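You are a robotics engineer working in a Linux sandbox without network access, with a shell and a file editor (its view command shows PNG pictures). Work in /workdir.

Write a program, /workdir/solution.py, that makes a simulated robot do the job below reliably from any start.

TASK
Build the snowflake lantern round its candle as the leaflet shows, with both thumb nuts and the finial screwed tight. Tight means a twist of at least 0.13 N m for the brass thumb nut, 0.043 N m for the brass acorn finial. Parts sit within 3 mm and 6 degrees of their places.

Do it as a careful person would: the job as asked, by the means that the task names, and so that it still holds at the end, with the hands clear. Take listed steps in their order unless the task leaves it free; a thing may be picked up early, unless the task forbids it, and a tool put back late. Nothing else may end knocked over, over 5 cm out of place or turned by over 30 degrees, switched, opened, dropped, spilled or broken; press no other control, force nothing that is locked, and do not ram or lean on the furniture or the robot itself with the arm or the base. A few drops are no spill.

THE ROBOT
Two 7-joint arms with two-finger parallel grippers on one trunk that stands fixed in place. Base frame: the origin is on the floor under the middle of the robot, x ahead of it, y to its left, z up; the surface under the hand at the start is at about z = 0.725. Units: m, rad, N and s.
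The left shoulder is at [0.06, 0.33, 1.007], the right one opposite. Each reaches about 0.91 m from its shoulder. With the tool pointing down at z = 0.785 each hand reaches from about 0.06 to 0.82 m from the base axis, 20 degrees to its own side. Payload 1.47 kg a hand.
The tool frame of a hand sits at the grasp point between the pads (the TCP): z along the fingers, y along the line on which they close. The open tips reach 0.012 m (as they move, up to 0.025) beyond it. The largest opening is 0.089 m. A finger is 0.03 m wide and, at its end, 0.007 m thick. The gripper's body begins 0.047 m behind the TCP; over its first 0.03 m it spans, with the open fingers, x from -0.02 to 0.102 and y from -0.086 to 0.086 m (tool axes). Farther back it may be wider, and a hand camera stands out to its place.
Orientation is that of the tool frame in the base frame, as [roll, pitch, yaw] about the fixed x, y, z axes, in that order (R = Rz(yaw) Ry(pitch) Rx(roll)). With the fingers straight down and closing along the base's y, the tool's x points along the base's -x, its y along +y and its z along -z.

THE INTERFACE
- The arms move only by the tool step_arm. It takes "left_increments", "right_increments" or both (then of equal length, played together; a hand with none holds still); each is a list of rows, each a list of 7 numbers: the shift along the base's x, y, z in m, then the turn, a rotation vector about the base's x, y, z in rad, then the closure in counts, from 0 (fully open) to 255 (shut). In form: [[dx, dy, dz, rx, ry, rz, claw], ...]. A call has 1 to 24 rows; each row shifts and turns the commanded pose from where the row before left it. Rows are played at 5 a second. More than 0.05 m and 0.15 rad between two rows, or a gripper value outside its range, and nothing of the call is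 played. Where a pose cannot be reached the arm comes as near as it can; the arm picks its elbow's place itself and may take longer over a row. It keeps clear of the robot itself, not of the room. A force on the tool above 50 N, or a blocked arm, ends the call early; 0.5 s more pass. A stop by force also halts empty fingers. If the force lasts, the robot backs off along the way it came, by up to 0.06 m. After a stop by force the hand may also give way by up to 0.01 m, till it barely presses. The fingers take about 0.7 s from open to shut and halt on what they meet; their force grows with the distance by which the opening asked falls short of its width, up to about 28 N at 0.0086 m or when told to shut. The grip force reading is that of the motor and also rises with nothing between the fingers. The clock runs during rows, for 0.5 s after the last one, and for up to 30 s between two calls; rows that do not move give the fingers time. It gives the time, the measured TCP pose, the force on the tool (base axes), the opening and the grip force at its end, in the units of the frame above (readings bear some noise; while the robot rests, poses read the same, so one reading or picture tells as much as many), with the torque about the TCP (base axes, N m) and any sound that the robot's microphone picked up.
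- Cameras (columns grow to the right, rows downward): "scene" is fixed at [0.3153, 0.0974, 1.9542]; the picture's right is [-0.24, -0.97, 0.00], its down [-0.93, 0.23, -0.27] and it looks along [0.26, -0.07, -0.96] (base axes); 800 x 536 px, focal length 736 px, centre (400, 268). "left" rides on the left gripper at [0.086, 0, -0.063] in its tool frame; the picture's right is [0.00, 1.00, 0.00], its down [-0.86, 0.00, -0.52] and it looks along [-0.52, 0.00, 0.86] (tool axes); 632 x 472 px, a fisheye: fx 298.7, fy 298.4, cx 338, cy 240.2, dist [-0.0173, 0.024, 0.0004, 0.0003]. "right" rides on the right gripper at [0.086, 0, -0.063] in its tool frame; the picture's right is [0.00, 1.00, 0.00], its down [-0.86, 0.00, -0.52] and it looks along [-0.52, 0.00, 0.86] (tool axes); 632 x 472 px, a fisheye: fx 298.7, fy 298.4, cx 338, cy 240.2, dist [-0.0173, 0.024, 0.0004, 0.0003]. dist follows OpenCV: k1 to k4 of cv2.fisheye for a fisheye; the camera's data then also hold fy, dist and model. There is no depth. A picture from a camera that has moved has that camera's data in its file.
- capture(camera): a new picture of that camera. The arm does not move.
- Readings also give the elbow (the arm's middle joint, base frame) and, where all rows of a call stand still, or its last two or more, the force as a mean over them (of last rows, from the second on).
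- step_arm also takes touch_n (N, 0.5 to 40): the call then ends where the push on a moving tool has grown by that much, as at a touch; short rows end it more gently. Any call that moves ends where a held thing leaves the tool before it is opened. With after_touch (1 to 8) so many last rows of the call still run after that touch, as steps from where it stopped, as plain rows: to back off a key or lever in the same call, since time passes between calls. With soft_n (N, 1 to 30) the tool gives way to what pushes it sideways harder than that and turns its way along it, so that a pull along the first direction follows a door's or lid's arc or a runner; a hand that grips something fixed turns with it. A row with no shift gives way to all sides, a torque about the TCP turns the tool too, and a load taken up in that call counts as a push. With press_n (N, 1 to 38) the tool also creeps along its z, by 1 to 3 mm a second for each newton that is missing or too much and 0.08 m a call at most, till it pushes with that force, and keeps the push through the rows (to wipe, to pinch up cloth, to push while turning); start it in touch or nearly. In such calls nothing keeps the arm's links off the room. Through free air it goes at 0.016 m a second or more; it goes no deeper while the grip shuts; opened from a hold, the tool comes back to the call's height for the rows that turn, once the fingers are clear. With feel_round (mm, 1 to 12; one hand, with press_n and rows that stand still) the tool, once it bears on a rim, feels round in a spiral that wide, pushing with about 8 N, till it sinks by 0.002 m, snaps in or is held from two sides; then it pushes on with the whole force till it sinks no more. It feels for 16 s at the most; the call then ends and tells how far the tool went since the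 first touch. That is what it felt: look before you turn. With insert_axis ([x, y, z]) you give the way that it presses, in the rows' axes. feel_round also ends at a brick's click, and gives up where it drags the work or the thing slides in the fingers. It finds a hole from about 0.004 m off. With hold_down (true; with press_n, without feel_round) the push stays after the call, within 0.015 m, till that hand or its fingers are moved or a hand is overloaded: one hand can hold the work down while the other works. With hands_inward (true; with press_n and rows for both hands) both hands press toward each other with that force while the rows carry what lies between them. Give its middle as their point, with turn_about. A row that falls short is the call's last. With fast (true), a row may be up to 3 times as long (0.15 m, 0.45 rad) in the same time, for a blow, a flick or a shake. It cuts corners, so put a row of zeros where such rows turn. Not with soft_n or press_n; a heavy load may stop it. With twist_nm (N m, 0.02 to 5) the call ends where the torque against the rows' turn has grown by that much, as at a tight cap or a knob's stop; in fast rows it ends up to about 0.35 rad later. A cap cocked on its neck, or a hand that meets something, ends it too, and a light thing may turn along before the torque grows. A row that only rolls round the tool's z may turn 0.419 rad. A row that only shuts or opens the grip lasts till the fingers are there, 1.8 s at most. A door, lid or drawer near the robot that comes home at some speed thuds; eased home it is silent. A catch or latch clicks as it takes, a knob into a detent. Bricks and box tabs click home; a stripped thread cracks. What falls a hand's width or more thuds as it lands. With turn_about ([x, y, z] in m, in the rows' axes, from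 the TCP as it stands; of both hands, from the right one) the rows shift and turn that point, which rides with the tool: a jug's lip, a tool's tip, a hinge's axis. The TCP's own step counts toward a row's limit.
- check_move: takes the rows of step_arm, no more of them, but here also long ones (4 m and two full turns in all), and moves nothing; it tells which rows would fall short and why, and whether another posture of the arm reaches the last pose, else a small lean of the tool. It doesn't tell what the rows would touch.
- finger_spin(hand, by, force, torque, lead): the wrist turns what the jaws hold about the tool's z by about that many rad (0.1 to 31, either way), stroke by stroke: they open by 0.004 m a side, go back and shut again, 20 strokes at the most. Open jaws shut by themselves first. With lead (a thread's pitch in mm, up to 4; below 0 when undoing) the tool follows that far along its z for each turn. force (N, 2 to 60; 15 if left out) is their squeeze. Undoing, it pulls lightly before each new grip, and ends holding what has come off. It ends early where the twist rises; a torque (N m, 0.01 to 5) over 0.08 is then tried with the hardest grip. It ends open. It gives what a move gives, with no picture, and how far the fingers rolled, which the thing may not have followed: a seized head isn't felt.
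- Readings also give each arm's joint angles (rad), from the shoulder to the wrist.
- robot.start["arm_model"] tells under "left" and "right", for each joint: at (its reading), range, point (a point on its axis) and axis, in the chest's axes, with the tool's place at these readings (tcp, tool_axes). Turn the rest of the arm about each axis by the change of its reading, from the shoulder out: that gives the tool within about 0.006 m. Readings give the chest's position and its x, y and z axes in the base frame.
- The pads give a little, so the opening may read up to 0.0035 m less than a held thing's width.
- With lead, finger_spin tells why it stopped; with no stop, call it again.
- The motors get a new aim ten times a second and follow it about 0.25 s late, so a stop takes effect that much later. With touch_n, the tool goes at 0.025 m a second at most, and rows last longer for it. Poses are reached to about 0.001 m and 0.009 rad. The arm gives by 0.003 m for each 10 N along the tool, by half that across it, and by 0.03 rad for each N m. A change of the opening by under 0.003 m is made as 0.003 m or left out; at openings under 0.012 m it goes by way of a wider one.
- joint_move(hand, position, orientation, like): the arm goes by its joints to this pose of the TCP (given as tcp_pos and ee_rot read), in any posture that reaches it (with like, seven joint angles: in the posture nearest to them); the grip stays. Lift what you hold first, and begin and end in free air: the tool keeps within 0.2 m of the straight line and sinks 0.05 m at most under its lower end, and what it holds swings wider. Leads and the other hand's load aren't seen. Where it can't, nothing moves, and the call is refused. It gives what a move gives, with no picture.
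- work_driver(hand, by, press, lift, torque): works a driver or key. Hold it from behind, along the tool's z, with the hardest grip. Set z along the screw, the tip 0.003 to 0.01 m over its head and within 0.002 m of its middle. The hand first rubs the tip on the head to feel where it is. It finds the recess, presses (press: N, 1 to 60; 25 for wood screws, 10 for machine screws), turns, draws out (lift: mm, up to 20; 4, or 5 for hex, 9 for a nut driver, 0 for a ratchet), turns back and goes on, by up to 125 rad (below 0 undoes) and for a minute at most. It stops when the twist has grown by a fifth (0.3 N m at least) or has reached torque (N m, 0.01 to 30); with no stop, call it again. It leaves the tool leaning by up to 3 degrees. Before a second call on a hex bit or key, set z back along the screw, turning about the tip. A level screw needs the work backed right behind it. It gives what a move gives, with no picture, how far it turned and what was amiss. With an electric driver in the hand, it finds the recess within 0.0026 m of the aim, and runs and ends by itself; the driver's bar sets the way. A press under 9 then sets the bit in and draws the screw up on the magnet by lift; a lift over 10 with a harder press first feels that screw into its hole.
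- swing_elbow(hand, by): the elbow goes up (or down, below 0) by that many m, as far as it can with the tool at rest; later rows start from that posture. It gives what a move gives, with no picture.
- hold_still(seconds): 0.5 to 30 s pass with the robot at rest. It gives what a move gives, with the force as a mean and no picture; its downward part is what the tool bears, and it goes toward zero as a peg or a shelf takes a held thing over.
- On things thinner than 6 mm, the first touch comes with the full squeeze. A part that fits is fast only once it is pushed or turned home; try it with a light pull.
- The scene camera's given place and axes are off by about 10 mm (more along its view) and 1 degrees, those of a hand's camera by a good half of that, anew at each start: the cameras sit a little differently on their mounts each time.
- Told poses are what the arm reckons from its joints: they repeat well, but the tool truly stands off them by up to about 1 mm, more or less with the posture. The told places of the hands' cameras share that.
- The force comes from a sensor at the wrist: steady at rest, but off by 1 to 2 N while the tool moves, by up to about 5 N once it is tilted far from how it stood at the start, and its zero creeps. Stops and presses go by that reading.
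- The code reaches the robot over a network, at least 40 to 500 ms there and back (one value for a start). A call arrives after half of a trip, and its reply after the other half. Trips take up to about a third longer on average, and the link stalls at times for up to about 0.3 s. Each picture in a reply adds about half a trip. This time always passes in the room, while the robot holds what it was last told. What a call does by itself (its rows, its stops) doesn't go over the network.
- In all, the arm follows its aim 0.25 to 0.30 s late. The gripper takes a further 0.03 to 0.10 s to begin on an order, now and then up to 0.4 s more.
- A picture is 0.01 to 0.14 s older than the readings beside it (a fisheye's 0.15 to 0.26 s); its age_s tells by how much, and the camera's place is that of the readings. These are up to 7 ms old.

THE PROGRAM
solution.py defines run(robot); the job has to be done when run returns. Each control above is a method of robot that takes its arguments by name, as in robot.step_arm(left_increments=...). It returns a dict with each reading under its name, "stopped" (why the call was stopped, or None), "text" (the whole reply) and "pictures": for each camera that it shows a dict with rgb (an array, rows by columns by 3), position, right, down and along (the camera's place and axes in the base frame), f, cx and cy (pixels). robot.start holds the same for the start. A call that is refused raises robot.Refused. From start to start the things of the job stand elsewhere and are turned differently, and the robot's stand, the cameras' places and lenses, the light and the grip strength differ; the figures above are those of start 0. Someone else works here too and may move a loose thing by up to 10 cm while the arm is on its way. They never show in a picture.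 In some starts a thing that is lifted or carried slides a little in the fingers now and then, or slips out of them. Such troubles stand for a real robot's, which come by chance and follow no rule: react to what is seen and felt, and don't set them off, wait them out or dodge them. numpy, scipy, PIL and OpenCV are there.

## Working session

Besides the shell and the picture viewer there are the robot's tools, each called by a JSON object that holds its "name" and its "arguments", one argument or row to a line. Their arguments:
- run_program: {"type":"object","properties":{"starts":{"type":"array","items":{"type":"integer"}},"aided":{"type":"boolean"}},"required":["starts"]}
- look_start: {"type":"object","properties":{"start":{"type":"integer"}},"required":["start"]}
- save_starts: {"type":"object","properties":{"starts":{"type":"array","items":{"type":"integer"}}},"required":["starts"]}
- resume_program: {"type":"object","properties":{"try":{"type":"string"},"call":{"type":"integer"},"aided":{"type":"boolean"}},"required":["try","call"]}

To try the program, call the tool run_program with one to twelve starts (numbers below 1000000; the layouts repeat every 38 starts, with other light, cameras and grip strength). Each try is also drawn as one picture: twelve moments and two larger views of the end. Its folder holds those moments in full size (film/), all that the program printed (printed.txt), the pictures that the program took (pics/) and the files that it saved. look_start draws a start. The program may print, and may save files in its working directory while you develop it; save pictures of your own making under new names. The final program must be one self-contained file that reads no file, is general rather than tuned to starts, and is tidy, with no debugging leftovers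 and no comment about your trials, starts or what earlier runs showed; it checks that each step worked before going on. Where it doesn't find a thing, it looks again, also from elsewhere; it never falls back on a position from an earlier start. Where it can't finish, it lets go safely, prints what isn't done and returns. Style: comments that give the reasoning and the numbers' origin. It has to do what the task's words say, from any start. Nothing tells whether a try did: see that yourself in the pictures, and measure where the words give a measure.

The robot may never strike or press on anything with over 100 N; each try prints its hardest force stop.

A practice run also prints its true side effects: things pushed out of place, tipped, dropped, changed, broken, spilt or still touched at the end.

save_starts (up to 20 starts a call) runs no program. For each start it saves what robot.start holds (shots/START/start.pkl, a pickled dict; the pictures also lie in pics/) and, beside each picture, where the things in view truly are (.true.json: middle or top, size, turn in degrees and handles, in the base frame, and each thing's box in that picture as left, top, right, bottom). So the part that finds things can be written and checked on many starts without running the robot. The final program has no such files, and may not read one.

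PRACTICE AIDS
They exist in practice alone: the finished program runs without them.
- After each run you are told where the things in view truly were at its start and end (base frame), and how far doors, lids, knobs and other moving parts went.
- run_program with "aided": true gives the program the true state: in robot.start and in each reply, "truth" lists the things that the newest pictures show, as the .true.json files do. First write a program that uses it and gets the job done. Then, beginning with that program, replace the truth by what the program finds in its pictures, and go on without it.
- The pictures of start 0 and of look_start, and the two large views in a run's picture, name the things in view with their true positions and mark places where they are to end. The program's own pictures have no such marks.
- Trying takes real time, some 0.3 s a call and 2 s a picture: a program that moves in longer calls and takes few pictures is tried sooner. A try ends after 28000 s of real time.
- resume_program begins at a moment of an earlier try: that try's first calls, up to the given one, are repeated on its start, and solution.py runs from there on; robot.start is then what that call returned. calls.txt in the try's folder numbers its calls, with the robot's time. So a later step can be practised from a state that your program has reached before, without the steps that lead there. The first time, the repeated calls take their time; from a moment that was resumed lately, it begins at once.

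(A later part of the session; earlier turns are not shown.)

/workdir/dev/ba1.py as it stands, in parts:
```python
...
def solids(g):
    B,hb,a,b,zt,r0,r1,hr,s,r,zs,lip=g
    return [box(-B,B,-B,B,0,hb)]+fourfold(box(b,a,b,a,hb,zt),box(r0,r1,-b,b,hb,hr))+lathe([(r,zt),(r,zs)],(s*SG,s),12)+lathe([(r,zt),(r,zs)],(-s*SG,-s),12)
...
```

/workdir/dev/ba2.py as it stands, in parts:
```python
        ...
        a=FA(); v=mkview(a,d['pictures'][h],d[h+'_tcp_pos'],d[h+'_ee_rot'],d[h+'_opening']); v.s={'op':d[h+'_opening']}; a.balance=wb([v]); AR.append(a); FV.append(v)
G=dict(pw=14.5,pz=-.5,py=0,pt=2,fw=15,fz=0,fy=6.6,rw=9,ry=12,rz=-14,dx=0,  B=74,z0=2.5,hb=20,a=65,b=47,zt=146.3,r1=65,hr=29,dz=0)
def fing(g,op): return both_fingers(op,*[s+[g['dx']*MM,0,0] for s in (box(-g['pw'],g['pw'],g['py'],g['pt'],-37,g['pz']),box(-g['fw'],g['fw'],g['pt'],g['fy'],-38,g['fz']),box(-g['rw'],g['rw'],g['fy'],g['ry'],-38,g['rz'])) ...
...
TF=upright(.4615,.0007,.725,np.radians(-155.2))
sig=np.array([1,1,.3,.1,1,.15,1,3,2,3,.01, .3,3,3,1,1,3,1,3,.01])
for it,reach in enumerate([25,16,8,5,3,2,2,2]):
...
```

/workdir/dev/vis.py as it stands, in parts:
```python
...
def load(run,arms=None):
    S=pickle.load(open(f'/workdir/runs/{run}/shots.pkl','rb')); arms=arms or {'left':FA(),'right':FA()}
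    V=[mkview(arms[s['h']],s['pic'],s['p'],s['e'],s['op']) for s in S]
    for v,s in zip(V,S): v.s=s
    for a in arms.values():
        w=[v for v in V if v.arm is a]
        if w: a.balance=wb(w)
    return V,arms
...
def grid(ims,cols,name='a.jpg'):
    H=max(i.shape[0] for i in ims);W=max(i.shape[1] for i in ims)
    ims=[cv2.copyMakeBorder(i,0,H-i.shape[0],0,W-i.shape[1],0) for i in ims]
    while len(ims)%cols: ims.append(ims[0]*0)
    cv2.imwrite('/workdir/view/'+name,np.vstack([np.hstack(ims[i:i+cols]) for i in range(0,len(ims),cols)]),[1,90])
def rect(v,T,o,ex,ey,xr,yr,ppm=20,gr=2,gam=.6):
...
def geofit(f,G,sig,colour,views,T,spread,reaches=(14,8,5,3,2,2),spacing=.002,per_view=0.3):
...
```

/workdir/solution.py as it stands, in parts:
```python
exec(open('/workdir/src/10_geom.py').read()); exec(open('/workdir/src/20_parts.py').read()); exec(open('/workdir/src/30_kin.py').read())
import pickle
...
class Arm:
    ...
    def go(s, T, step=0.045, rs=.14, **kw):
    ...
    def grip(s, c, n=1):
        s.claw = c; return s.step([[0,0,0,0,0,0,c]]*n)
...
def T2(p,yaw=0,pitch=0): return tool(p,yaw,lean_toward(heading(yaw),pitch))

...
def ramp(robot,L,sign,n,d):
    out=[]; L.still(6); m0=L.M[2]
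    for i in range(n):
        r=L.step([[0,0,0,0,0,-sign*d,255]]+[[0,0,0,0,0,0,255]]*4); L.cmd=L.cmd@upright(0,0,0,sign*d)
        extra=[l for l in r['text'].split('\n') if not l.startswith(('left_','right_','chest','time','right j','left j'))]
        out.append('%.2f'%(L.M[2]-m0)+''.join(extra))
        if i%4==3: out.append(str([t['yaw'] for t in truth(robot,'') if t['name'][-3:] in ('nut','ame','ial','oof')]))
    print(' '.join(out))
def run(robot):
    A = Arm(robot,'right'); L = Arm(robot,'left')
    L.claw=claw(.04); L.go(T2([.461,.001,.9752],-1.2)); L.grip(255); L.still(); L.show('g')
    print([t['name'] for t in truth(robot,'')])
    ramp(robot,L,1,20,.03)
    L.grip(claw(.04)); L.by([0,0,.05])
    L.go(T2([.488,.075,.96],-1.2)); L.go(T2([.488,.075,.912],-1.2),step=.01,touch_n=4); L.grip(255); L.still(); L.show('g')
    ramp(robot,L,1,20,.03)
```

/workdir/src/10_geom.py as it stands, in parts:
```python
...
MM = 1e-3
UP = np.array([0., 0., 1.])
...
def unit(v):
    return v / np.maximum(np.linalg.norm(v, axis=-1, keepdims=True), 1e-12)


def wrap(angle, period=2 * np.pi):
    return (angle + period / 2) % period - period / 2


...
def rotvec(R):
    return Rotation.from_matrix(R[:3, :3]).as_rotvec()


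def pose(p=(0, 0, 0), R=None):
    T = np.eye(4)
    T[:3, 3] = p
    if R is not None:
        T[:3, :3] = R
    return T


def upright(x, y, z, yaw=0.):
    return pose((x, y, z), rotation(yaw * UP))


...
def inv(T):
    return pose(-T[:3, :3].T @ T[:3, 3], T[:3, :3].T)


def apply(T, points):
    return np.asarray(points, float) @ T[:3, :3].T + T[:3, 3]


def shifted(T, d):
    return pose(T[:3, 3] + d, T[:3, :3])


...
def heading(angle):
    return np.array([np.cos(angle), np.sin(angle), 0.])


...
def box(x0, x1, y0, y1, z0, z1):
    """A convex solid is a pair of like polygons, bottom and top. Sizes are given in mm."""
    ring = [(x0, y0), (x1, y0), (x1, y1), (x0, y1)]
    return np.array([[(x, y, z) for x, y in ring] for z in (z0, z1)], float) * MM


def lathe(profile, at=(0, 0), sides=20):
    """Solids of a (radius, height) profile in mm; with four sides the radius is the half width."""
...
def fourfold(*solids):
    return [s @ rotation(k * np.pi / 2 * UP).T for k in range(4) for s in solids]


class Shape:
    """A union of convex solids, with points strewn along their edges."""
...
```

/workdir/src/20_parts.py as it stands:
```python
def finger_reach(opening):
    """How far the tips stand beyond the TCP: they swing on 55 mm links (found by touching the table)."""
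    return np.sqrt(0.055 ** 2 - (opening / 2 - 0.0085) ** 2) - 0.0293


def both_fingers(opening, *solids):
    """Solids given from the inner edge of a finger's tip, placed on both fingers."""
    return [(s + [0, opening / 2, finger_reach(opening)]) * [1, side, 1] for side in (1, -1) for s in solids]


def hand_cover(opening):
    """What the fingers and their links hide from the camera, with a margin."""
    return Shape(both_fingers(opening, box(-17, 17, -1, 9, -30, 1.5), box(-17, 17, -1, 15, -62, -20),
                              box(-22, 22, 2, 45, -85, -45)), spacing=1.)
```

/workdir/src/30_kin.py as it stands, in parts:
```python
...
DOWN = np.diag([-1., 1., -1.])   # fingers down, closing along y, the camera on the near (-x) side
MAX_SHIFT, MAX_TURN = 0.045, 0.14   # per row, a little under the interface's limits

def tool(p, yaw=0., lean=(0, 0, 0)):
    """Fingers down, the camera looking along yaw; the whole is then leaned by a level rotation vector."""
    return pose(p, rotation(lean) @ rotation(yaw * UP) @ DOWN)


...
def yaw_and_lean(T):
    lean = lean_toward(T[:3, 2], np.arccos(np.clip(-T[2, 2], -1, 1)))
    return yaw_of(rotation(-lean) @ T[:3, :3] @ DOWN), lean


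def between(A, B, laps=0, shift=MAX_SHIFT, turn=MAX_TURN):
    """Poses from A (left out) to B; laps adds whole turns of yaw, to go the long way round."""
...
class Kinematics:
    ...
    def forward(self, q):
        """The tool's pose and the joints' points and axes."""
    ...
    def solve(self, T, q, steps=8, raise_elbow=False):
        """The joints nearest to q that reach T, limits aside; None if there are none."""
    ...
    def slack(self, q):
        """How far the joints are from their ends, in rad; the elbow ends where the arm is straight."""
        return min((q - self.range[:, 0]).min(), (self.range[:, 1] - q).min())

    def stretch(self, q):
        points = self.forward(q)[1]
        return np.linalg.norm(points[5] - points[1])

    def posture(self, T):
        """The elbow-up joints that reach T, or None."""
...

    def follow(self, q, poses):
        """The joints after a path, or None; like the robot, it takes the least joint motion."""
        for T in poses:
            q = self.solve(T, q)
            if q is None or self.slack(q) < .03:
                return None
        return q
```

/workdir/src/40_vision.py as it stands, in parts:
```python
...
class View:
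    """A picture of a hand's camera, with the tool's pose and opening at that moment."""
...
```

{"name": "resume_program", "arguments": {
  "try": "016_start27",
  "call": 350,
  "aided": true
}}

```text
start 27: the program ran to its end; ended at 1078 s after 62 calls; force stops 0; side effects: lantern nut0 is still touched; picture: runs/017_start27/film.png
truly, at the start (base frame, m): red lantern frame middle [0.462, 0.001, 0.81], turned -155.0 degrees; cream church candle middle [0.648, -0.204, 0.772], turned 117.0 degrees; snowflake pane middle [0.574, 0.183, 0.793], turned -90.0 degrees; snowflake pane middle [0.622, 0.183, 0.793], turned -90.0 degrees; snowflake pane middle [0.666, 0.182, 0.793], turned -90.0 degrees; snowflake pane middle [0.714, 0.182, 0.793], turned -90.0 degrees; red top rim middle [0.707, -0.404, 0.731], turned 75.0 degrees; green lantern roof middle [0.69, 0.341, 0.761], turned -1.0 degrees; brass thumb nut middle [0.708, -0.049, 0.732], turned 71.0 degrees; brass thumb nut middle [0.383, -0.138, 0.732], turned 155.0 degrees; brass acorn finial middle [0.424, 0.154, 0.737], turned -165.0 degrees
truly, at the end (base frame, m): red lantern frame middle [0.461, 0.001, 0.81], turned -155.0 degrees; snowflake pane middle [0.437, 0.052, 0.807], turned -155.0 degrees; red top rim middle [0.461, 0.002, 0.877], turned 25.0 degrees; green lantern roof middle [0.461, 0.002, 0.911], turned -66.0 degrees; brass thumb nut middle [0.489, 0.076, 0.89], turned 17.0 degrees; brass thumb nut middle [0.433, -0.073, 0.89], turned 134.0 degrees; brass acorn finial middle [0.461, 0.002, 0.955], turned -118.0 degrees; pane holder middle [0.64, 0.183, 0.739], turned -90.0 degrees; snowflake lantern leaflet middle [0.885, -0.04, 0.858], turned -91.0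 degrees
g l 988.9 [461.7   1.3 973.7] e [ 0.7  0.3 -1.5] F [ 0.9 -0.4  0.8] M [0.09 0.02 0.  ] op 0.0229 28.4
['red lantern frame', 'red top rim', 'green lantern roof', 'brass thumb nut', 'brass thumb nut', 'brass acorn finial', 'pane holder', 'snowflake lantern leaflet']
0.06 0.05 0.06 0.06 [-155.0, -66.0, 20.0, 135.0, -117.0] 0.13 0.10 0.13 0.17 [-155.0, -66.0, 20.0, 135.0, -117.0] 0.20 0.24 0.27 0.30 [-155.0, -66.0, 20.0, 135.0, -118.0] 0.25 0.24 0.22 0.18 [-155.0, -66.0, 20.0, 135.0, -118.0] 0.17 0.14 0.12 0.13 [-155.0, -66.0, 20.0, 135.0, -118.0]
STOP stopped in row 5 (left hand): 
g l 1038.4 [488.4  76.8 915.7] e [-0.2  0.5  1.9] F [-1.9  2.   3.8] M [ 0.11  0.08 -0.04] op 0.0208 28.0
0.11 0.15 0.09 0.07 [-155.0, -66.0, 19.0, 134.0, -118.0] 0.11 0.06 0.08 0.04 [-155.0, -66.0, 19.0, 134.0, -118.0] 0.12 0.13 0.16 0.18 [-155.0, -66.0, 19.0, 134.0, -118.0] 0.20 0.20 0.20 0.20 [-155.0, -66.0, 18.0, 134.0, -118.0] 0.17 0.17 0.15 0.17 [-155.0, -66.0, 17.0, 134.0, -118.0]
```

```bash
cd /workdir; python - <<'E'
s=open('solution.py').read()
s=s.replace("ramp(robot,L,1,20,.03)","ramp(robot,L,-1,20,.02)").replace("L.go(T2([.488,.075,.912],-1.2),step=.01,touch_n=4); L.grip(255)","L.go(T2([.488,.075,.914],-1.2),step=.01); L.grip(255)").replace("L.go(T2([.461,.001,.9752],-1.2)); L.grip","L.go(T2([.461,.001,.99],-1.2)); L.go(T2([.461,.001,.9752],-1.2)); L.grip").replace("i%4==3","i%2==1").replace("t['name'][-3:] in ('nut','ame','ial','oof')","t['name'][-3:] in (('ial','oof') if L.T[2,3]>.95 else ('nut','ame'))")
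open('solution.py','w').write(s)
E
```

```text
(no output)
```

{"name": "resume_program", "arguments": {
  "try": "016_start27",
  "call": 350,
  "aided": true
}}

```text
start 27: the program ran to its end; ended at 1033 s after 37 calls; force stops 0; side effects: none; picture: runs/018_start27/film.png
truly, at the start (base frame, m): red lantern frame middle [0.462, 0.001, 0.81], turned -155.0 degrees; cream church candle middle [0.648, -0.204, 0.772], turned 117.0 degrees; snowflake pane middle [0.574, 0.183, 0.793], turned -90.0 degrees; snowflake pane middle [0.622, 0.183, 0.793], turned -90.0 degrees; snowflake pane middle [0.666, 0.182, 0.793], turned -90.0 degrees; snowflake pane middle [0.714, 0.182, 0.793], turned -90.0 degrees; red top rim middle [0.707, -0.404, 0.731], turned 75.0 degrees; green lantern roof middle [0.69, 0.341, 0.761], turned -1.0 degrees; brass thumb nut middle [0.708, -0.049, 0.732], turned 71.0 degrees; brass thumb nut middle [0.383, -0.138, 0.732], turned 155.0 degrees; brass acorn finial middle [0.424, 0.154, 0.737], turned -165.0 degrees
truly, at the end (base frame, m): red lantern frame middle [0.461, 0.0, 0.81], turned -155.0 degrees; red top rim middle [0.461, 0.001, 0.877], turned 25.0 degrees; green lantern roof middle [0.461, 0.001, 0.911], turned -64.0 degrees; brass thumb nut middle [0.488, 0.075, 0.89], turned 20.0 degrees; brass thumb nut middle [0.434, -0.074, 0.89], turned 135.0 degrees; brass acorn finial middle [0.461, 0.001, 0.955], turned -87.0 degrees; pane holder middle [0.64, 0.183, 0.739], turned -90.0 degrees; snowflake lantern leaflet middle [0.885, -0.04, 0.858], turned -91.0 degrees
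g l 989.8 [461.2   2.1 975.9] e [0.2 1.1 0.7] F [ 0.9 -0.3  0.3] M [ 0.03  0.05 -0.01] op 0.0229 27.9
['red lantern frame', 'snowflake pane', 'red top rim', 'green lantern roof', 'brass thumb nut', 'brass thumb nut', 'brass acorn finial', 'pane holder', 'snowflake lantern leaflet']
-0.05 -0.05 [-64.0, -108.0] -0.03 -0.05 [-64.0, -106.0] -0.03 -0.03 [-64.0, -103.0] -0.03 -0.03 [-64.0, -101.0] -0.02 -0.03 [-64.0, -99.0] -0.01 -0.01 [-64.0, -97.0] -0.02 -0.01 [-64.0, -94.0] -0.01 0.00 [-64.0, -92.0] 0.00 0.00 [-64.0, -90.0] 0.01 0.02 [-64.0, -87.0]
NO WAY [4.6100e-01 1.0000e-03 1.0252e+00] (np.float64(-0.8000000000000002), array([ 0., -0.,  0.]))
```

```bash
cd /workdir; sed -e 's/zt=146.3/zt=146/; s/sig=np.array(\[1,1,.3,.1,1,.15,1,3,2,3,.01, .3,3,3,1,1,3,1,3,.01\])/sig=np.array([1,2,.3,.1,1,2,1,3,2,3,1, .3,3,.01,1,1,.01,1,3,.01])/; s/ba2.pkl/ba3.pkl/' dev/ba2.py > dev/ba3.py; python dev/ba3.py; python dev/ba2.py | head -3
```

```text
{'pw': 13.96, 'pz': -1.53, 'py': 0.03, 'pt': 1.73, 'fw': 16.38, 'fz': -2.35, 'fy': 7.23, 'rw': 8.42, 'ry': 14.11, 'rz': -11.68, 'dx': -0.86, 'B': 73.88, 'z0': 2.48, 'hb': 20.0, 'a': 64.86, 'b': 47.08, 'zt': 146.0, 'r1': 65.58, 'hr': 29.55, 'dz': 0.0}
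[0.46233219 0.0014327  0.724933  ] -155.24204881673978
0.09/-0.05 0.25/-0.04 0.12/0.08 0.27/0.18 0.32/0.30 0.07/0.00 0.06/-0.00 0.08/0.00 0.13/-0.05 0.11/-0.06 0.13/-0.09 0.09/-0.04 0.11/-0.04 0.08/-0.03 0.08/-0.01 0.10/-0.05 0.08/-0.01 0.17/0.11 0.08/-0.02 0.12/-0.07 0.10/-0.08 0.09/-0.01 0.13/-0.02 0.10/-0.03 0.08/-0.02 0.15/0.11 0.09/0.00 0.10/0.01 0.10/0.03 0.10/-0.01 0.12/-0.06 0.10/-0.01 0.13/-0.03 0.08/0.01 0.17/0.01 0.15/0.05 0.09/-0.01 0.12/0.05 0.15/-0.07 0.16/0.00 0.10/0.03 0.09/0.01 0.14/0.02 1.24/-0.11 0.10/0.02 0.12/0.05 0.10/0.03 0.10/-0.01 0.09/-0.01 0.22/0.02 0.18/-0.03 0.15/0.05 0.20/0.04 0.20/0.03 0.18/0.02 0.35/0.07 0.21/0.03 0.27/0.08 0.43/0.00 0.28/-0.08 0.16/-0.00 0.17/0.02 0.16/0.07 0.18/-0.08 0.19/-0.11 0.20/0.03 0.19/-0.03 0.29/-0.04 0.39/-0.25 0.24/-0.06 0.16/0.01 0.43/0.07
[[-4.61  3.2   2.97 10.81  9.35  5.13]
 [ 6.92 -2.57 -3.21  0.38  2.38  0.28]
 [ 2.8   0.53 -5.94 -1.2   4.57 11.22]
 [-2.69  5.24 -1.57  1.13 -5.66 -2.37]
 [ 1.53  3.31  3.46  4.46  2.44 14.  ]
 [ 4.89 -2.65  4.66  7.38  0.14  4.68]] [ 0.7  1.1 -0.9  0.6  1.6  1.1] [4.1 2.9 5.7 3.6 4.1 5.6]
{'pw': 14.18, 'pz': 0.17, 'py': -0.11, 'pt': 1.74, 'fw': 15.75, 'fz': -0.3, 'fy': 7.29, 'rw': 7.92, 'ry': 14.07, 'rz': -9.8, 'dx': -0.0, 'B': 73.83, 'z0': 2.22, 'hb': 18.16, 'a': 64.82, 'b': 47.05, 'zt': 144.21, 'r1': 65.37, 'hr': 28.71, 'dz': 0.0}
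[0.46241235 0.00142297 0.72492428] -155.2410565186434
0.11/-0.06 0.21/0.06 0.23/0.22 0.42/0.39 0.30/0.30 0.10/-0.03 0.08/-0.02 0.10/-0.02 0.16/-0.05 0.12/-0.06 0.16/-0.12 0.10/-0.04 0.09/-0.04 0.09/-0.01 0.08/-0.01 0.09/-0.05 0.08/-0.02 0.20/0.20 0.10/-0.04 0.13/-0.08 0.13/-0.09 0.11/-0.01 0.13/-0.06 0.11/-0.05 0.09/-0.04 0.15/0.09 0.10/0.01 0.11/-0.01 0.10/0.02 0.11/-0.01 0.13/-0.06 0.11/-0.02 0.13/-0.05 0.08/0.00 0.17/0.01 0.16/0.04 0.14/-0.03 0.10/0.03 0.15/-0.06 0.15/-0.03 0.10/0.04 0.08/-0.01 0.14/0.01 1.10/-0.06 0.08/-0.01 0.12/0.06 0.09/0.00 0.11/-0.03 0.10/-0.03 0.22/0.01 0.16/-0.02 0.12/0.06 0.16/0.02 0.52/0.13 0.35/0.03 0.35/0.07 0.23/0.02 0.31/0.10 0.52/0.03 0.32/-0.10 0.15/-0.02 0.21/0.03 0.18/0.06 0.19/-0.08 0.33/-0.05 0.20/0.02 0.19/-0.05 0.32/-0.03 0.35/-0.16 0.19/-0.02 0.14/-0.01 0.52/0.09
```

```bash
cd /workdir; cat > dev/t7.py <<'E'
exec(open('dev/vis.py').read())
V,arms=load('007_start27'); G,M=pickle.load(open('dev/ba3.pkl','rb'))
for h in arms: arms[h].mount=M[h]
sp=[.02,.02,0,0,0,.2]
G,T,sh=geofit(lambda g:[box(-g['a'],g['a'],-g['b'],g['b'],g['z'],g['h'])],dict(a=65,b=99,h=28,z=1),[3,3,3,2],'wood',V[24:30],upright(.644,.182,.725,-np.pi/2),sp)
ims=[rect(V[k],T,[0,0,G['h']],X,Y,(-70,70),(-105,105),4.5,10,1) for k in (25,27,31)]
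grid(ims,3)
geofit(lambda g:fourfold(box(g['w'],g['a'],-g['a'],g['a'],g['z'],g['h'])),dict(a=71,w=40,h=12,z=.5),[1,1,1,1],'red',V[6:10],upright(.707,-.404,.725,np.radians(75)),sp)
geofit(lambda g:lathe([(g['r'],g['z']),(g['r'],g['h'])],sides=32),dict(r=25,h=89.5,z=.5),[1,2,1],'cream',V[10:13],upright(.648,-.204,.725),sp)
geofit(lambda g:lathe([(g['r'],g['z']),(g['r'],g['h'])]),dict(r=10.3,h=14,z=.5),[1,1,1],'brass',V[13:16],upright(.383,-.138,.725),sp)
geofit(lambda g:lathe([(38.8,0),(38.8,g['z1']),(g['e'],g['z1']),(g['e'],g['z2']),(g['c2'],g['z3']),(g['c'],g['z3']),(g['c'],g['z4']),(g['t'],g['z5'])],sides=4),dict(z1=8.2,e=46,z2=11.3,c2=18,c=17.8,z3=37.8,z4=57.7,t=14.8,z5=60.5),[1]*9,'green',V[16:21],upright(.69,.341,.725),sp)
E
python dev/t7.py
```

```text
wood {'a': 65.61, 'b': 99.51, 'h': 28.13, 'z': 3.28} [643.9 182.8 725. ] -90.5 med 0.19 1655 2088 [[-0.2, 0.0, 0.1], [-0.2, 0.2, -0.1], [-0.3, 0.3, 0.1], [-0.1, -0.1, -0.0], [0.8, -0.2, 0.1], [-0.0, -0.3, -0.0]]
red {'a': 70.74, 'w': 39.99, 'h': 12.0, 'z': 0.4} [ 707.  -404.6  725. ] 75.3 med 0.15 2224 2228 [[-0.0, 0.1, -0.2], [-0.1, -0.1, -0.0], [0.1, 0.1, 0.2], [0.0, -0.1, -0.0]]
cream {'r': 25.06, 'h': 93.1, 'z': 3.07} [ 648.2 -204.6  725. ] 9.3 med 0.19 454 462 [[0.2, -0.1, 0.2], [-0.0, -0.2, 0.1], [-0.2, 0.3, 0.0]]
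brass {'r': 10.34, 'h': 14.25, 'z': 0.08} [ 383.5 -137.5  725. ] -7.0 med 0.14 158 158 [[0.1, -0.2, 0.1], [-0.1, 0.0, 0.0], [-0.1, 0.2, -0.1]]
green {'z1': 8.11, 'e': 46.15, 'z2': 11.93, 'c2': 18.14, 'c': 17.95, 'z3': 37.95, 'z4': 58.44, 't': 14.43, 'z5': 61.43} [690.1 341.1 725. ] -0.6 med 0.15 1328 1392 [[0.5, -0.2, 0.2], [-0.2, -0.3, 0.4], [-0.4, 0.4, 0.0], [0.1, 0.1, 0.1], [0.0, 0.0, 0.0]]
```

View /workdir/view/a.jpg

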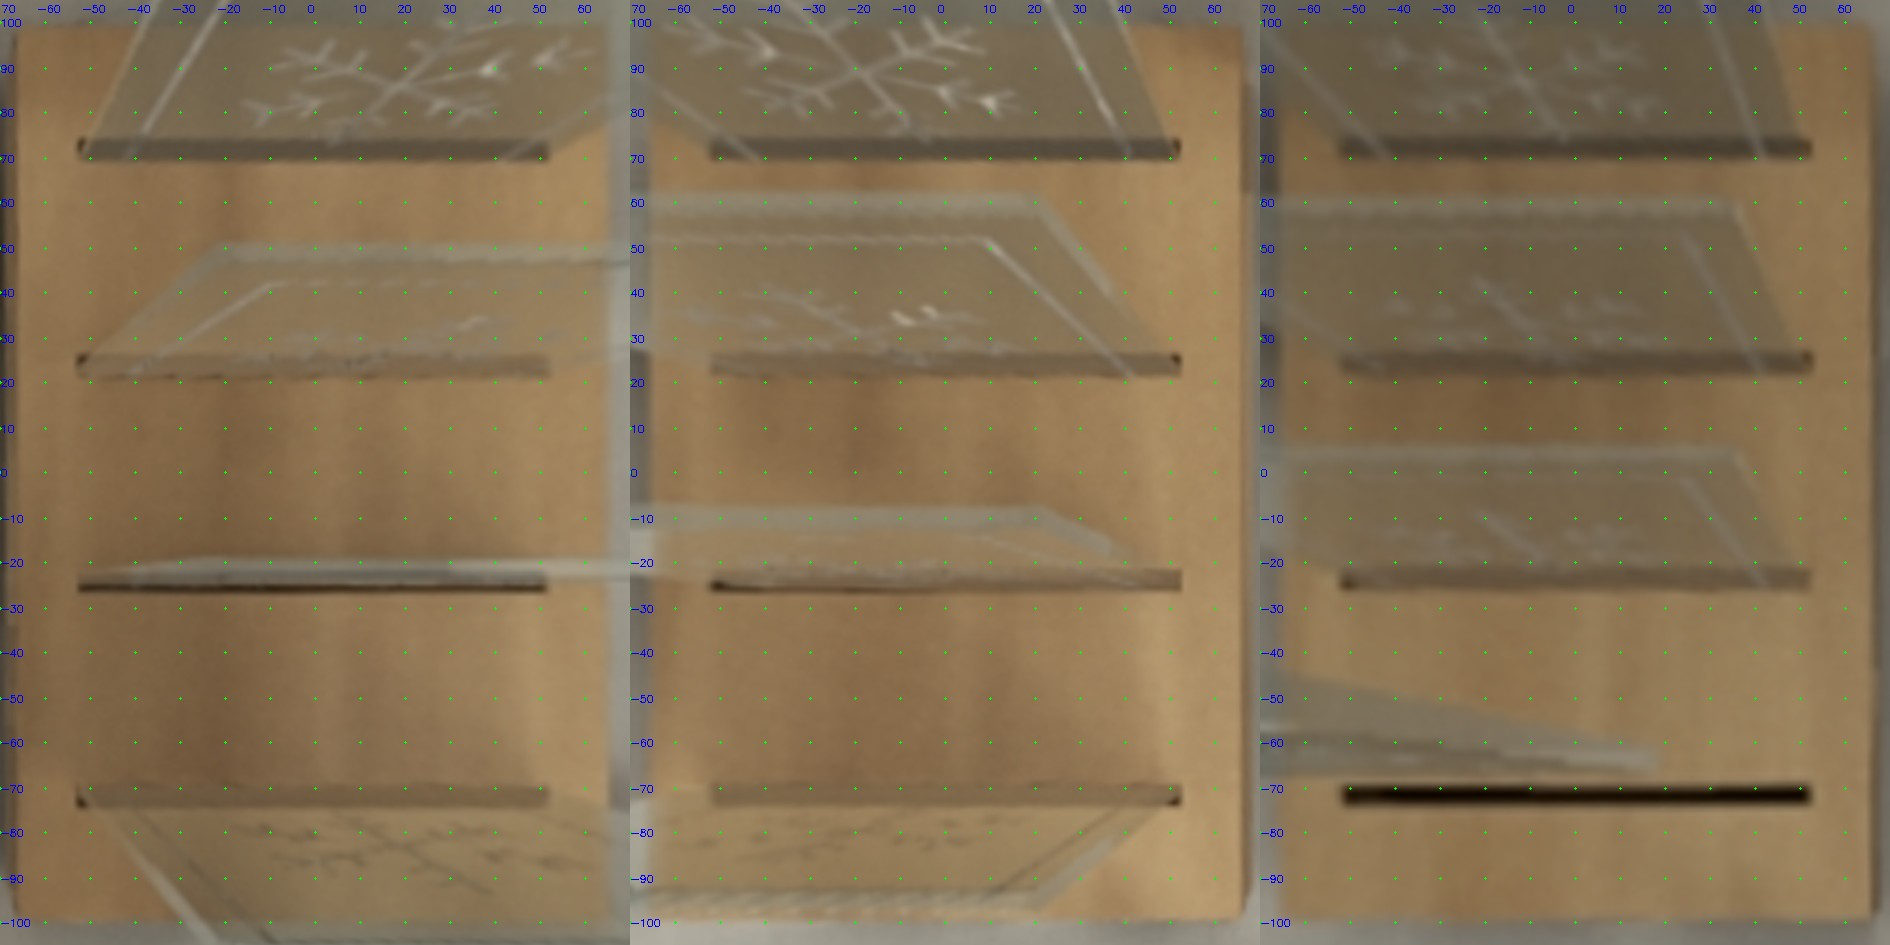

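```bash
cd /workdir; cat > src/20_parts.py <<'E'
# ---------------------------------------------------------------- the hand's shape

def finger_reach(opening):
    """How far the tips stand beyond the TCP: they swing on 55 mm links (found by touching the table)."""
    return np.sqrt(0.055 ** 2 - (opening / 2 - 0.0085) ** 2) - 0.0293


def both_fingers(opening, *solids):
    """Solids given from the inner edge of a finger's tip, placed on both fingers."""
    return [(s + [0, opening / 2, finger_reach(opening)]) * [1, side, 1] for side in (1, -1) for s in solids]


@lru_cache
def finger_tips(opening):
    """Pad, plate and rib of the fingers, as the hand's camera sees them."""
    return Shape(both_fingers(opening, box(-13.1, 13.1, 0, 1.73, -37, -1.53), box(-15.5, 15.5, 1.73, 7.23, -38, -2.35),
                              box(-7.56, 7.56, 7.23, 14.1, -38, -11.7)), spacing=1.5 * MM)


@lru_cache
def hand_cover(opening):
    """What the fingers and their links hide from the camera, with a margin."""
    return Shape(both_fingers(opening, box(-17, 17, -1, 9, -30, 0), box(-17, 17, -1, 15, -62, -20),
                              box(-22, 22, 2, 45, -85, -45)), spacing=1.)


def skin(solids, spacing=14 * MM):
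    """Points all over the boxes that bound some solids."""
    points = []
    for solid in solids:
        low, high = solid.min((0, 1)), solid.max((0, 1))
        axes = [np.linspace(a, b, 1 + int(np.ceil((b - a) / spacing))) for a, b in zip(low, high)]
        grid = np.stack(np.meshgrid(*axes), -1).reshape(-1, 3)
        points.append(grid[((grid == low) | (grid == high)).any(1)])
    return np.concatenate(points)


@lru_cache
def hand_skin(opening):
    """The whole hand, measured in pictures of the other hand: fingers, links, body, camera, stalk, cable box."""
    wide = 53 + 33 * opening / 0.089
    return skin(both_fingers(opening, box(-15.5, 15.5, 0, 7.3, -12, 0), box(-15.5, 15.5, 0, 14.5, -38, -12),
                             box(-16, 16, 0, 30, -58, -38))
                + [box(-16, 16, -wide, wide, -80, -36 - 20 * opening / 0.089), box(-25, 35, -53, 53, -120, -47),
                   box(-40, 40, -50, 50, -200, -120), box(75, 110, -16, 16, -100, -63),
                   box(35, 80, -6, 6, -125, -90), box(-57, -25, -20, 20, -120, -80)])


# ---------------------------------------------------------------- the parts
# All sizes were measured in the hands' pictures and by touch. A part's origin is the middle of its foot.

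TABLE = 0.725


def ring(radius, z, n=8):
    return np.array([radius * heading(a) + z * UP for a in np.arange(n) * 2 * np.pi / n]) * MM


class Kind:
    """turns: how often the outline repeats round z (0: it is round). core: points that lie in it however it is
    turned. halo: points that lie beside it. width: what the fingers hold, in mm."""

    def __init__(self, colour, solids, turns, core, halo, width=0, spacing=3):
        self.colour, self.shape, self.turns = colour, Shape(solids, spacing * MM), turns
        self.core, self.halo, self.width = np.vstack(core), np.vstack(halo), width * MM
        self.blocks = np.array([(s.min((0, 1)), s.max((0, 1))) for s in solids])
        self.skin, self.height = skin(solids), self.blocks[:, 1, 2].max()
        self.radius = np.linalg.norm(self.shape.points[:, :2], axis=1).max()


BASE_TOP, SEAT_FLOOR, POST_TOP, STUD_TOP = 20 * MM, 13 * MM, 146 * MM, 170 * MM
POST_AT = 56 * MM    # posts, studs, the rim's holes and the panes' slots lie this far from the middle, each way
SLOTS = np.array([-72, -24, 24, 72]) * MM    # along the holder's y
SLOT_FLOOR = 6 * MM
THREAD = 6 * MM      # a nut or the finial drops this far over its stud, and as much again is screwed

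FRAME = Kind('red', [box(-73.9, 73.9, -73.9, 73.9, 2.5, 20)]
             + fourfold(box(47.1, 64.9, 47.1, 64.9, 20, 146), box(58, 65.5, -47, 47, 20, 29.5)),
             4, [ring(0, 20, 1), ring(25, 20, 4), ring(60, 20)], [ring(125, 0)], 18, 4)
STUDS = Shape(lathe([(3, 146), (3, 170)], (56, 56), 8) + lathe([(3, 146), (3, 170)], (-56, -56), 8))
RIM = Kind('red', fourfold(box(40, 70.8, -70.8, 70.8, .4, 12)), 4, [ring(63, 11)], [ring(20, 0, 4), ring(118, 0, 4)], 31)
HOLDER = Kind('wood', [box(-65.6, 65.6, -99.5, 99.5, 3, 28)], 2, [ring(0, 28, 1), ring(55, 28)], [ring(135, 0)])
PANE = Kind('glass', [box(-51.5, 51.5, -1.5, 1.5, 0, 124)], 2, [ring(0, 60, 1)], [ring(70, 60)], 3)
CANDLE = Kind('cream', lathe([(25, 3), (25, 93)], sides=32), 0, [ring(12, z, 3) for z in (15, 50, 85)],
              [ring(45, 45)], 50)
ROOF = Kind('green', lathe([(38.8, 0), (38.8, 8.1), (46.1, 8.1), (46.1, 11.9), (18, 38), (18, 58.4), (14.4, 61.4)],
                           sides=4), 4, [ring(32, 18), ring(10, 48, 4)], [ring(85, 5)], 36, 2)
NUT = Kind('brass', lathe([(10.35, 0), (10.35, 14.2)]), 0, [ring(6, 7, 5)], [ring(24, 7)], 20.8, 1.5)
FINIAL = Kind('brass', lathe([(9.8, 0), (9.8, 13), (7.5, 13), (11.5, 19.1), (11, 26.5), (1, 38.3)]), 0,
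              [ring(6, 11, 5)], [ring(30, 11)], 22.9, 1.5)
ROOF_PLUG, ROOF_STUD = 8.1 * MM, 72 * MM


class Thing:
    def __init__(self, name, kind, T):
        self.name, self.kind, self.T = name, kind, T
        self.built = False   # whether it sits in the lantern

    @property
    def middle(self):
        return apply(self.T, self.kind.height / 2 * UP)

    def distance(self, points):
        """From each point to the boxes that bound the thing."""
        local, blocks = apply(inv(self.T), points)[:, None], self.kind.blocks
        if self.kind is FRAME:   # the posts count as high as their studs
            blocks = blocks + np.where(blocks[:, 1:, 2:] > .1, [[0, 0, 0], [0, 0, STUD_TOP - POST_TOP]], 0)
        return np.linalg.norm(np.maximum(np.maximum(blocks[:, 0] - local, local - blocks[:, 1]), 0), axis=2).min(1)


E
sed -i '1i from functools import lru_cache\n' src/10_geom.py
python - <<'E'
s=open('src/30_kin.py').read()
s=s.replace('''        """How far the joints are from their ends, in rad; the elbow ends where the arm is straight."""
        return min((q - self.range[:, 0]).min(), (self.range[:, 1] - q).min())''','''        """How far the joints are from their ends, in rad. Past 2.75 the elbow folds the hand into the arm."""
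        return min((q - self.range[:, 0]).min(), (self.range[:, 1] - q).min(), 2.75 - q[3])''')
s=s[:s.index('    def follow')]+'''    def follow(self, q, poses):
        """The joints along a path, or None; like the robot, it takes the least joint motion."""
        trail = []
        for T in poses:
            q = self.solve(T, q)
            if q is None or self.slack(q) < .03:
                return None
            trail.append(q)
        return trail

    def limbs(self, q):
        """The middles of balls of LIMB radius that cover the forearm and the wrist."""
        T, points, _ = self.forward(q)
        return np.r_[np.linspace(points[3], points[5], 6), [apply(T, -0.245 * UP)]]


'''
s=s.replace("MAX_SHIFT, MAX_TURN = 0.045, 0.14   # per row, a little under the interface's limits","MAX_SHIFT, MAX_TURN = 0.04, 0.14   # per row, a little under the interface's limits\nLIMB = 0.06")
open('src/30_kin.py','w').write(s)
E
cat > src/50_arm.py <<'E'
# ---------------------------------------------------------------- one arm

class Setback(Exception):
    """Something did not go as planned; the step may be tried again."""


def claw_for(opening):
    """The closure that gives an opening, from readings of the empty gripper."""
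    return float(np.interp(opening / MM, [0, 8.1, 18.7, 25.5, 32.8, 36.9, 54.1, 88.9],
                           [255, 230, 200, 180, 160, 150, 100, 0]))


class Arm:
    def __init__(self, robot, side):
        self.robot, self.side = robot, side
        self.kin = Kinematics(robot.start['arm_model'][side], np.array(robot.start['chest position']))
        self.mount, self.balance = MOUNT, np.ones(3)
        self.held, self.grasp = None, None   # the thing in the fingers and its pose in the tool's frame
        self.read(robot.start)
        self.claw = claw_for(self.opening)

    def read(self, reply):
        position, angles, self.joints, self.force, self.torque = (
            np.array(reply[f'{self.side}_{key}'])
            for key in ('tcp_pos', 'ee_rot', 'joint angles', 'ft_force', 'wrist_torque'))
        self.at = pose(position, Rotation.from_euler('xyz', angles).as_matrix())
        self.opening, self.stopped = reply[f'{self.side}_opening'], reply['stopped']
        if self.held:
            self.held.T = self.at @ self.grasp

    def rows(self, poses):
        return [[*map(float, b[:3, 3] - a[:3, 3]), *map(float, rotvec(b[:3, :3] @ a[:3, :3].T)), self.claw]
                for a, b in zip([self.at] + poses, poses)]

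    def step(self, rows, **options):
        self.read(self.robot.step_arm(**{self.side + '_increments': rows}, **options))

    def rest(self, rows=3, **options):
        self.step([[0.] * 6 + [self.claw]] * rows, **options)

    def play(self, poses, **options):
        """Go through the poses. True if the arm got there, False if a stop that was asked for ended it."""
        rows, ends = self.rows(poses + poses[-1:]), poses + poses[-1:]   # the last row lets the arm settle
        for first in range(0, len(rows), 24):
            self.step(rows[first:first + 24], **options)
            self.check_load()
            if self.stopped:
                if options:
                    return False
                raise Setback(f'the {self.side} arm was stopped: {self.stopped}')
            miss = inv(self.at) @ ends[min(first + 24, len(rows)) - 1]
            if np.linalg.norm(miss[:3, 3]) > 8 * MM or np.linalg.norm(rotvec(miss)) > .06:
                raise Setback(f'the {self.side} arm fell short of its path')
        return True

    def move(self, T, step=MAX_SHIFT, **options):
        path = between(self.at, T, shift=step)
        if self.kin.follow(self.joints, path[::-4][::-1]) is None:
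            raise Setback(f'a move is out of the reach of the {self.side} arm')
        return self.play(path, **options)

    def shift(self, d, step=MAX_SHIFT, **options):
        return self.move(shifted(self.at, d), step, **options)

    def lower(self, depth, step=1 * MM, force=3):
        """Go down till something is touched; True if it was. Less than 3 N is lost in the sensor's noise."""
        return not self.shift(-depth * UP, step, touch_n=force)

    def settle(self, T, point=(0, 0, 0)):
        """Go to T and take out what the arm misses it by, judged at a point of the tool's frame."""
        self.move(T, 10 * MM)
        for _ in range(4):
            error = apply(T, point) - apply(self.at, point)
            if np.linalg.norm(error[:2]) < .35 * MM:
                return
            self.shift(error * [1, 1, 0])

    def open(self, opening):
        claw, self.held = claw_for(min(opening, 0.089)), None
        if abs(claw - self.claw) > 1:
            self.claw = claw
            self.rest(2)

    def close(self):
        self.claw = 255.
        self.rest(1)
        self.rest(2)

    def hold(self, thing, T):
        self.held, self.grasp, thing.T = thing, inv(self.at) @ T, T

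    def check_load(self):
        """The pads give by up to 3.5 mm; a pane is thinner than that, but reads its own width."""
        if self.held and self.opening < max(self.held.kind.width - 8 * MM, 1.5 * MM):
            name, self.held.lost, self.held = self.held.name, True, None
            raise Setback(f'the {name} slipped out of the fingers')

    def look(self):
        return View(self.robot.capture(camera=self.side)['pictures'][self.side], self)

    def reaches(self, poses):
        """The robot's own verdict on a path, which knows how the arms and the trunk keep apart."""
        every = int(np.ceil(len(poses) / 24))
        verdict = self.robot.check_move(**{self.side + '_increments': self.rows(poses[::-every][::-1])})
        return not any('fall short' in key for key in verdict)


E
cat > src/60_plan.py <<'E'
# ---------------------------------------------------------------- keeping clear

class Room:
    """The things on the table, and how to get about between them."""

    def __init__(self, robot):
        self.arms = self.left, self.right = Arm(robot, 'left'), Arm(robot, 'right')
        self.things = []

    def other(self, arm):
        return self.right if arm is self.left else self.left

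    def gap(self, points, but=()):
        """From each point to the nearest thing; more than 0.1 m is of no interest."""
        gap = np.full(len(points), 0.1)
        for thing in self.things:
            near = np.linalg.norm(points - thing.middle, axis=1) < np.hypot(thing.kind.radius, thing.kind.height) + 0.08
            if thing not in but and near.any():
                gap[near] = np.minimum(gap[near], thing.distance(points[near]))
        return gap

    def clearance(self, arm, poses, joints, opening, but=(), load=None):
        """At each pose, how far the hand, its load (points in the tool's frame) and the arm are from any thing.
        The table and the other arm give 0 where they are too near."""
        hand = hand_skin(round(opening, 3))
        points = np.array([apply(T, hand if load is None else np.r_[hand, load]) for T in poses])
        limbs = np.array([arm.kin.limbs(q) for q in joints])
        gap = np.minimum(self.gap(points.reshape(-1, 3), but).reshape(len(poses), -1).min(1),
                         self.gap(limbs.reshape(-1, 3)).reshape(len(poses), -1).min(1) - LIMB + 0.02)
        low = points[:, :len(hand), 2] < TABLE + np.where(hand[:, 2] > 0, .5, 10) * MM
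        gap[low.any(1) | (limbs[..., 2].min(1) < TABLE + LIMB + 0.01)] = 0
        return gap

    def raised(self, arm, T, height):
        """T at a height, drawn toward the shoulder as far as the arm's length asks."""
        T = shifted(T, max(0, height - T[2, 3]) * UP)
        inward = unit((arm.kin.shoulder - T[:3, 3]) * [1, 1, 0])
        for _ in range(20):
            q = arm.kin.posture(T)
            if q is not None and arm.kin.stretch(q) < 0.641:
                break
            T = shifted(T, 0.01 * inward)
        return T

    def travel(self, arm, goal):
        """Go to a pose in free air: straight where it is near, else over the top of everything."""
        load = apply(arm.grasp, arm.held.kind.skin) if arm.held else None
        hangs = 0.03 if load is None else max(0.03, arm.at[2, 3] - apply(arm.at, load)[:, 2].min())
        tops = [apply(t.T, t.kind.skin)[:, 2].max() for t in self.things if t is not arm.held]
        safe = max([TABLE + STUD_TOP] + tops) + 0.035 + hangs
        near = np.linalg.norm((goal[:3, 3] - arm.at[:3, 3])[:2]) < 0.12 or min(goal[2, 3], arm.at[2, 3]) > safe
        turn = wrap(yaw_and_lean(goal)[0] - yaw_and_lean(arm.at)[0])
        routes = []
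        for height in [None] * near + [safe, safe + 0.05, safe - 0.05, safe - 0.1, safe - 0.15]:
            a, b = (arm.at, goal) if height is None else (self.raised(arm, T, height) for T in (arm.at, goal))
            for laps in (0, -np.sign(turn), np.sign(turn)):
                path = [T for start, end, n in ((arm.at, a, 0), (a, b, laps), (b, goal, 0))
                        if n or abs(start - end).max() > 1e-4 for T in between(start, end, n)] or [goal]
                joints = arm.kin.follow(arm.joints, path)
                if joints is None:
                    continue
                gaps = self.clearance(arm, path, joints, arm.opening, [arm.held], load)
                # Only near its ends need a path come close to anything.
                ends = np.min([[np.linalg.norm(T[:3, 3] - E[:3, 3]) for T in path] for E in (arm.at, goal)], 0)
                want = np.minimum(0.03, 0.004 + ends / 4)
                if (gaps >= want).all() and arm.reaches(path):
                    return arm.play(path)
                routes.append(((gaps / want).min(), path))
                break
        for share, path in sorted(routes, key=lambda route: -route[0]):
            if .3 < share < 1 and arm.reaches(path):
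                return arm.play(path)
        raise Setback(f'no free way for the {arm.side} arm')

    def facing(self, arm, p, turn=.6):
        """Fingers down at p, the camera looking outward; turned right by this much, since the last joint has its
        ends just where the camera stands between the hand and the shoulder."""
        out = np.asarray(p) - arm.kin.shoulder
        return tool(p, np.arctan2(out[1], out[0]) - turn)

    def park(self, arm):
        """To the arm's own side, out of the other one's way, and back to the elbow-up posture."""
        home = self.facing(arm, (0.36, 0.55 * np.sign(arm.kin.shoulder[1]), 1.06), np.pi / 2)
        if np.linalg.norm(arm.at[:3, 3] - home[:3, 3]) > 0.01:
            self.travel(arm, home)


E
cat > dev/build.py <<'E'
import glob,sys
# build.py [extra files...] : concatenates src/*.py and the extras into solution.py
s=''.join(open(f).read().rstrip('\n')+'\n\n\n' for f in sorted(glob.glob('/workdir/src/*.py')))
s+=''.join(open(f).read() for f in sys.argv[1:])
open('/workdir/solution.py','w').write(s.rstrip('\n')+'\n')
E
python - <<'E'
import pickle,numpy as np
for s in range(38):
    d=pickle.load(open(f'/workdir/shots/{s}/start.pkl','rb')); print(s,d['left_tcp_pos'],d['right_tcp_pos'],d['left_joint angles'],d['right_joint angles'],d['chest position']) if s%4==0 else 0
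E
```

```text
0 [0.4496, 0.6685, 1.0404] [0.4324, -0.1673, 1.072] [-0.489, 0.131, -0.244, 1.676, 0.031, 1.34, 2.402] [1.475, -0.422, -0.862, 1.986, -0.319, 1.445, -2.435] [0.0, 0.0, 1.007]
4 [0.3039, 0.6473, 1.0932] [0.4463, -0.1222, 1.0606] [-0.251, -0.314, -0.553, 1.946, -0.164, 1.468, 2.377] [0.759, -0.143, -0.246, 1.923, -0.035, 1.358, -2.618] [0.0001, 0.0, 1.0069]
8 [0.3207, 0.6337, 1.0284] [0.438, -0.1516, 0.9952] [-1.002, -0.267, 0.124, 2.138, 0.035, 1.269, 2.246] [1.454, -0.33, -0.909, 2.155, -0.278, 1.203, -2.47] [-0.0001, -0.0, 1.007]
12 [0.4916, 0.0987, 1.0427] [0.4014, -0.2303, 1.0745] [0.346, 0.035, 0.15, 1.782, -0.005, 1.325, -2.648] [1.349, -0.653, -0.761, 2.115, -0.433, 1.536, -2.424] [-0.0001, 0.0001, 1.007]
16 [0.3497, 0.6064, 1.0493] [0.3697, -0.1288, 1.0942] [-0.925, -0.271, 0.143, 2.08, 0.037, 1.328, 2.347] [1.037, -0.394, -0.365, 2.037, -0.138, 1.478, -2.429] [0.0, 0.0001, 1.0071]
20 [0.4152, 0.2039, 1.0363] [0.432, -0.1662, 1.0001] [0.668, -0.361, -0.279, 2.187, -0.101, 1.306, -2.709] [1.445, -0.398, -0.902, 2.176, -0.328, 1.237, -2.447] [0.0, -0.0002, 1.0071]
24 [0.4336, 0.1609, 1.0194] [0.4361, -0.2488, 0.9933] [0.691, -0.236, -0.241, 2.129, -0.058, 1.241, -2.667] [1.457, -0.661, -1.009, 2.238, -0.564, 1.337, -2.436] [-0.0001, 0.0001, 1.007]
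28 [0.4158, 0.2035, 1.0365] [0.448, -0.1159, 1.0506] [0.668, -0.36, -0.278, 2.185, -0.099, 1.304, -2.709] [0.632, -0.124, -0.12, 1.936, -0.016, 1.33, -2.625] [-0.0001, 0.0, 1.0069]
32 [0.4199, 0.1945, 1.0578] [0.3764, -0.5753, 1.0634] [0.672, -0.333, -0.262, 2.105, -0.087, 1.361, -2.702] [-0.843, -0.271, 0.159, 2.04, 0.044, 1.368, 2.443] [-0.0001, 0.0, 1.0069]
36 [0.4177, 0.5111, 1.0579] [0.4291, -0.3179, 1.0218] [-1.129, -0.323, 0.564, 2.054, 0.175, 1.365, 2.513] [-1.138, -0.686, 0.901, 2.217, 0.525, 1.419, 2.69] [-0.0001, 0.0, 1.0072]
```

```bash
cd /workdir; python - <<'E'
s=open('src/60_plan.py').read()
s=s.rstrip('\n')+'''
        posture = arm.kin.posture(home)
        if abs(arm.joints - posture).max() > .3:
            arm.read(arm.robot.joint_move(hand=arm.side, position=home[:3, 3].tolist(), like=posture.tolist(),
                                          orientation=Rotation.from_matrix(home[:3, :3]).as_euler('xyz').tolist()))


'''
open('src/60_plan.py','w').write(s)
E
cat > dev/hook.py <<'E'
import pickle
SH=[]; TAG=['']
def _look(self):
    r=self.robot.capture(camera=self.side); pic=r['pictures'][self.side]
    SH.append(dict(tag=TAG[0],h=self.side,pic={k:(cv2.imencode('.png',v)[1] if k=='rgb' else v) for k,v in pic.items()},at=self.at.copy(),op=self.opening,truth=r.get('truth'),mount=self.mount.copy(),balance=self.balance.copy()))
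    with open('shots.pkl','ab') as f: pickle.dump(SH[-1],f)
    return View(pic,self)
Arm.look=_look
E
cat > dev/survey.py <<'E'
def run(robot):
    room=Room(robot)
    for arm in sorted(room.arms,key=lambda a:abs(a.at[1,3])): room.park(arm); print(arm.side,arm.joints,arm.at[:3,3])
    for arm in room.arms:
        s=np.sign(arm.kin.shoulder[1]); TAG[0]='survey'
        for (x,y,yaw),op in zip(((.5,.42,-1),(.56,.1,-1),(.56,0,1),(.56,.27,1)),(.089,.06,.089,.03)):
            arm.open(op); room.travel(arm,tool((x,s*y,1.08),s*yaw*np.pi/2)); arm.look(); print(arm.joints)
        F=[t for sh in SH for t in sh['truth'] if 'frame' in t['name']][0]['centre']; TAG[0]='frame'
        for turn,op in ((.6,.02),(2.2,.089),(3.9,.05),(5.5,.089)):
            T=room.facing(arm,(F[0],F[1],.99),turn); T=shifted(T,.03*heading(yaw_and_lean(T)[0]))
            arm.open(op); room.travel(arm,room.raised(arm,T,.99)); arm.look()
        room.park(arm)
E
python dev/build.py dev/hook.py dev/survey.py
```

```text
(no output)
```

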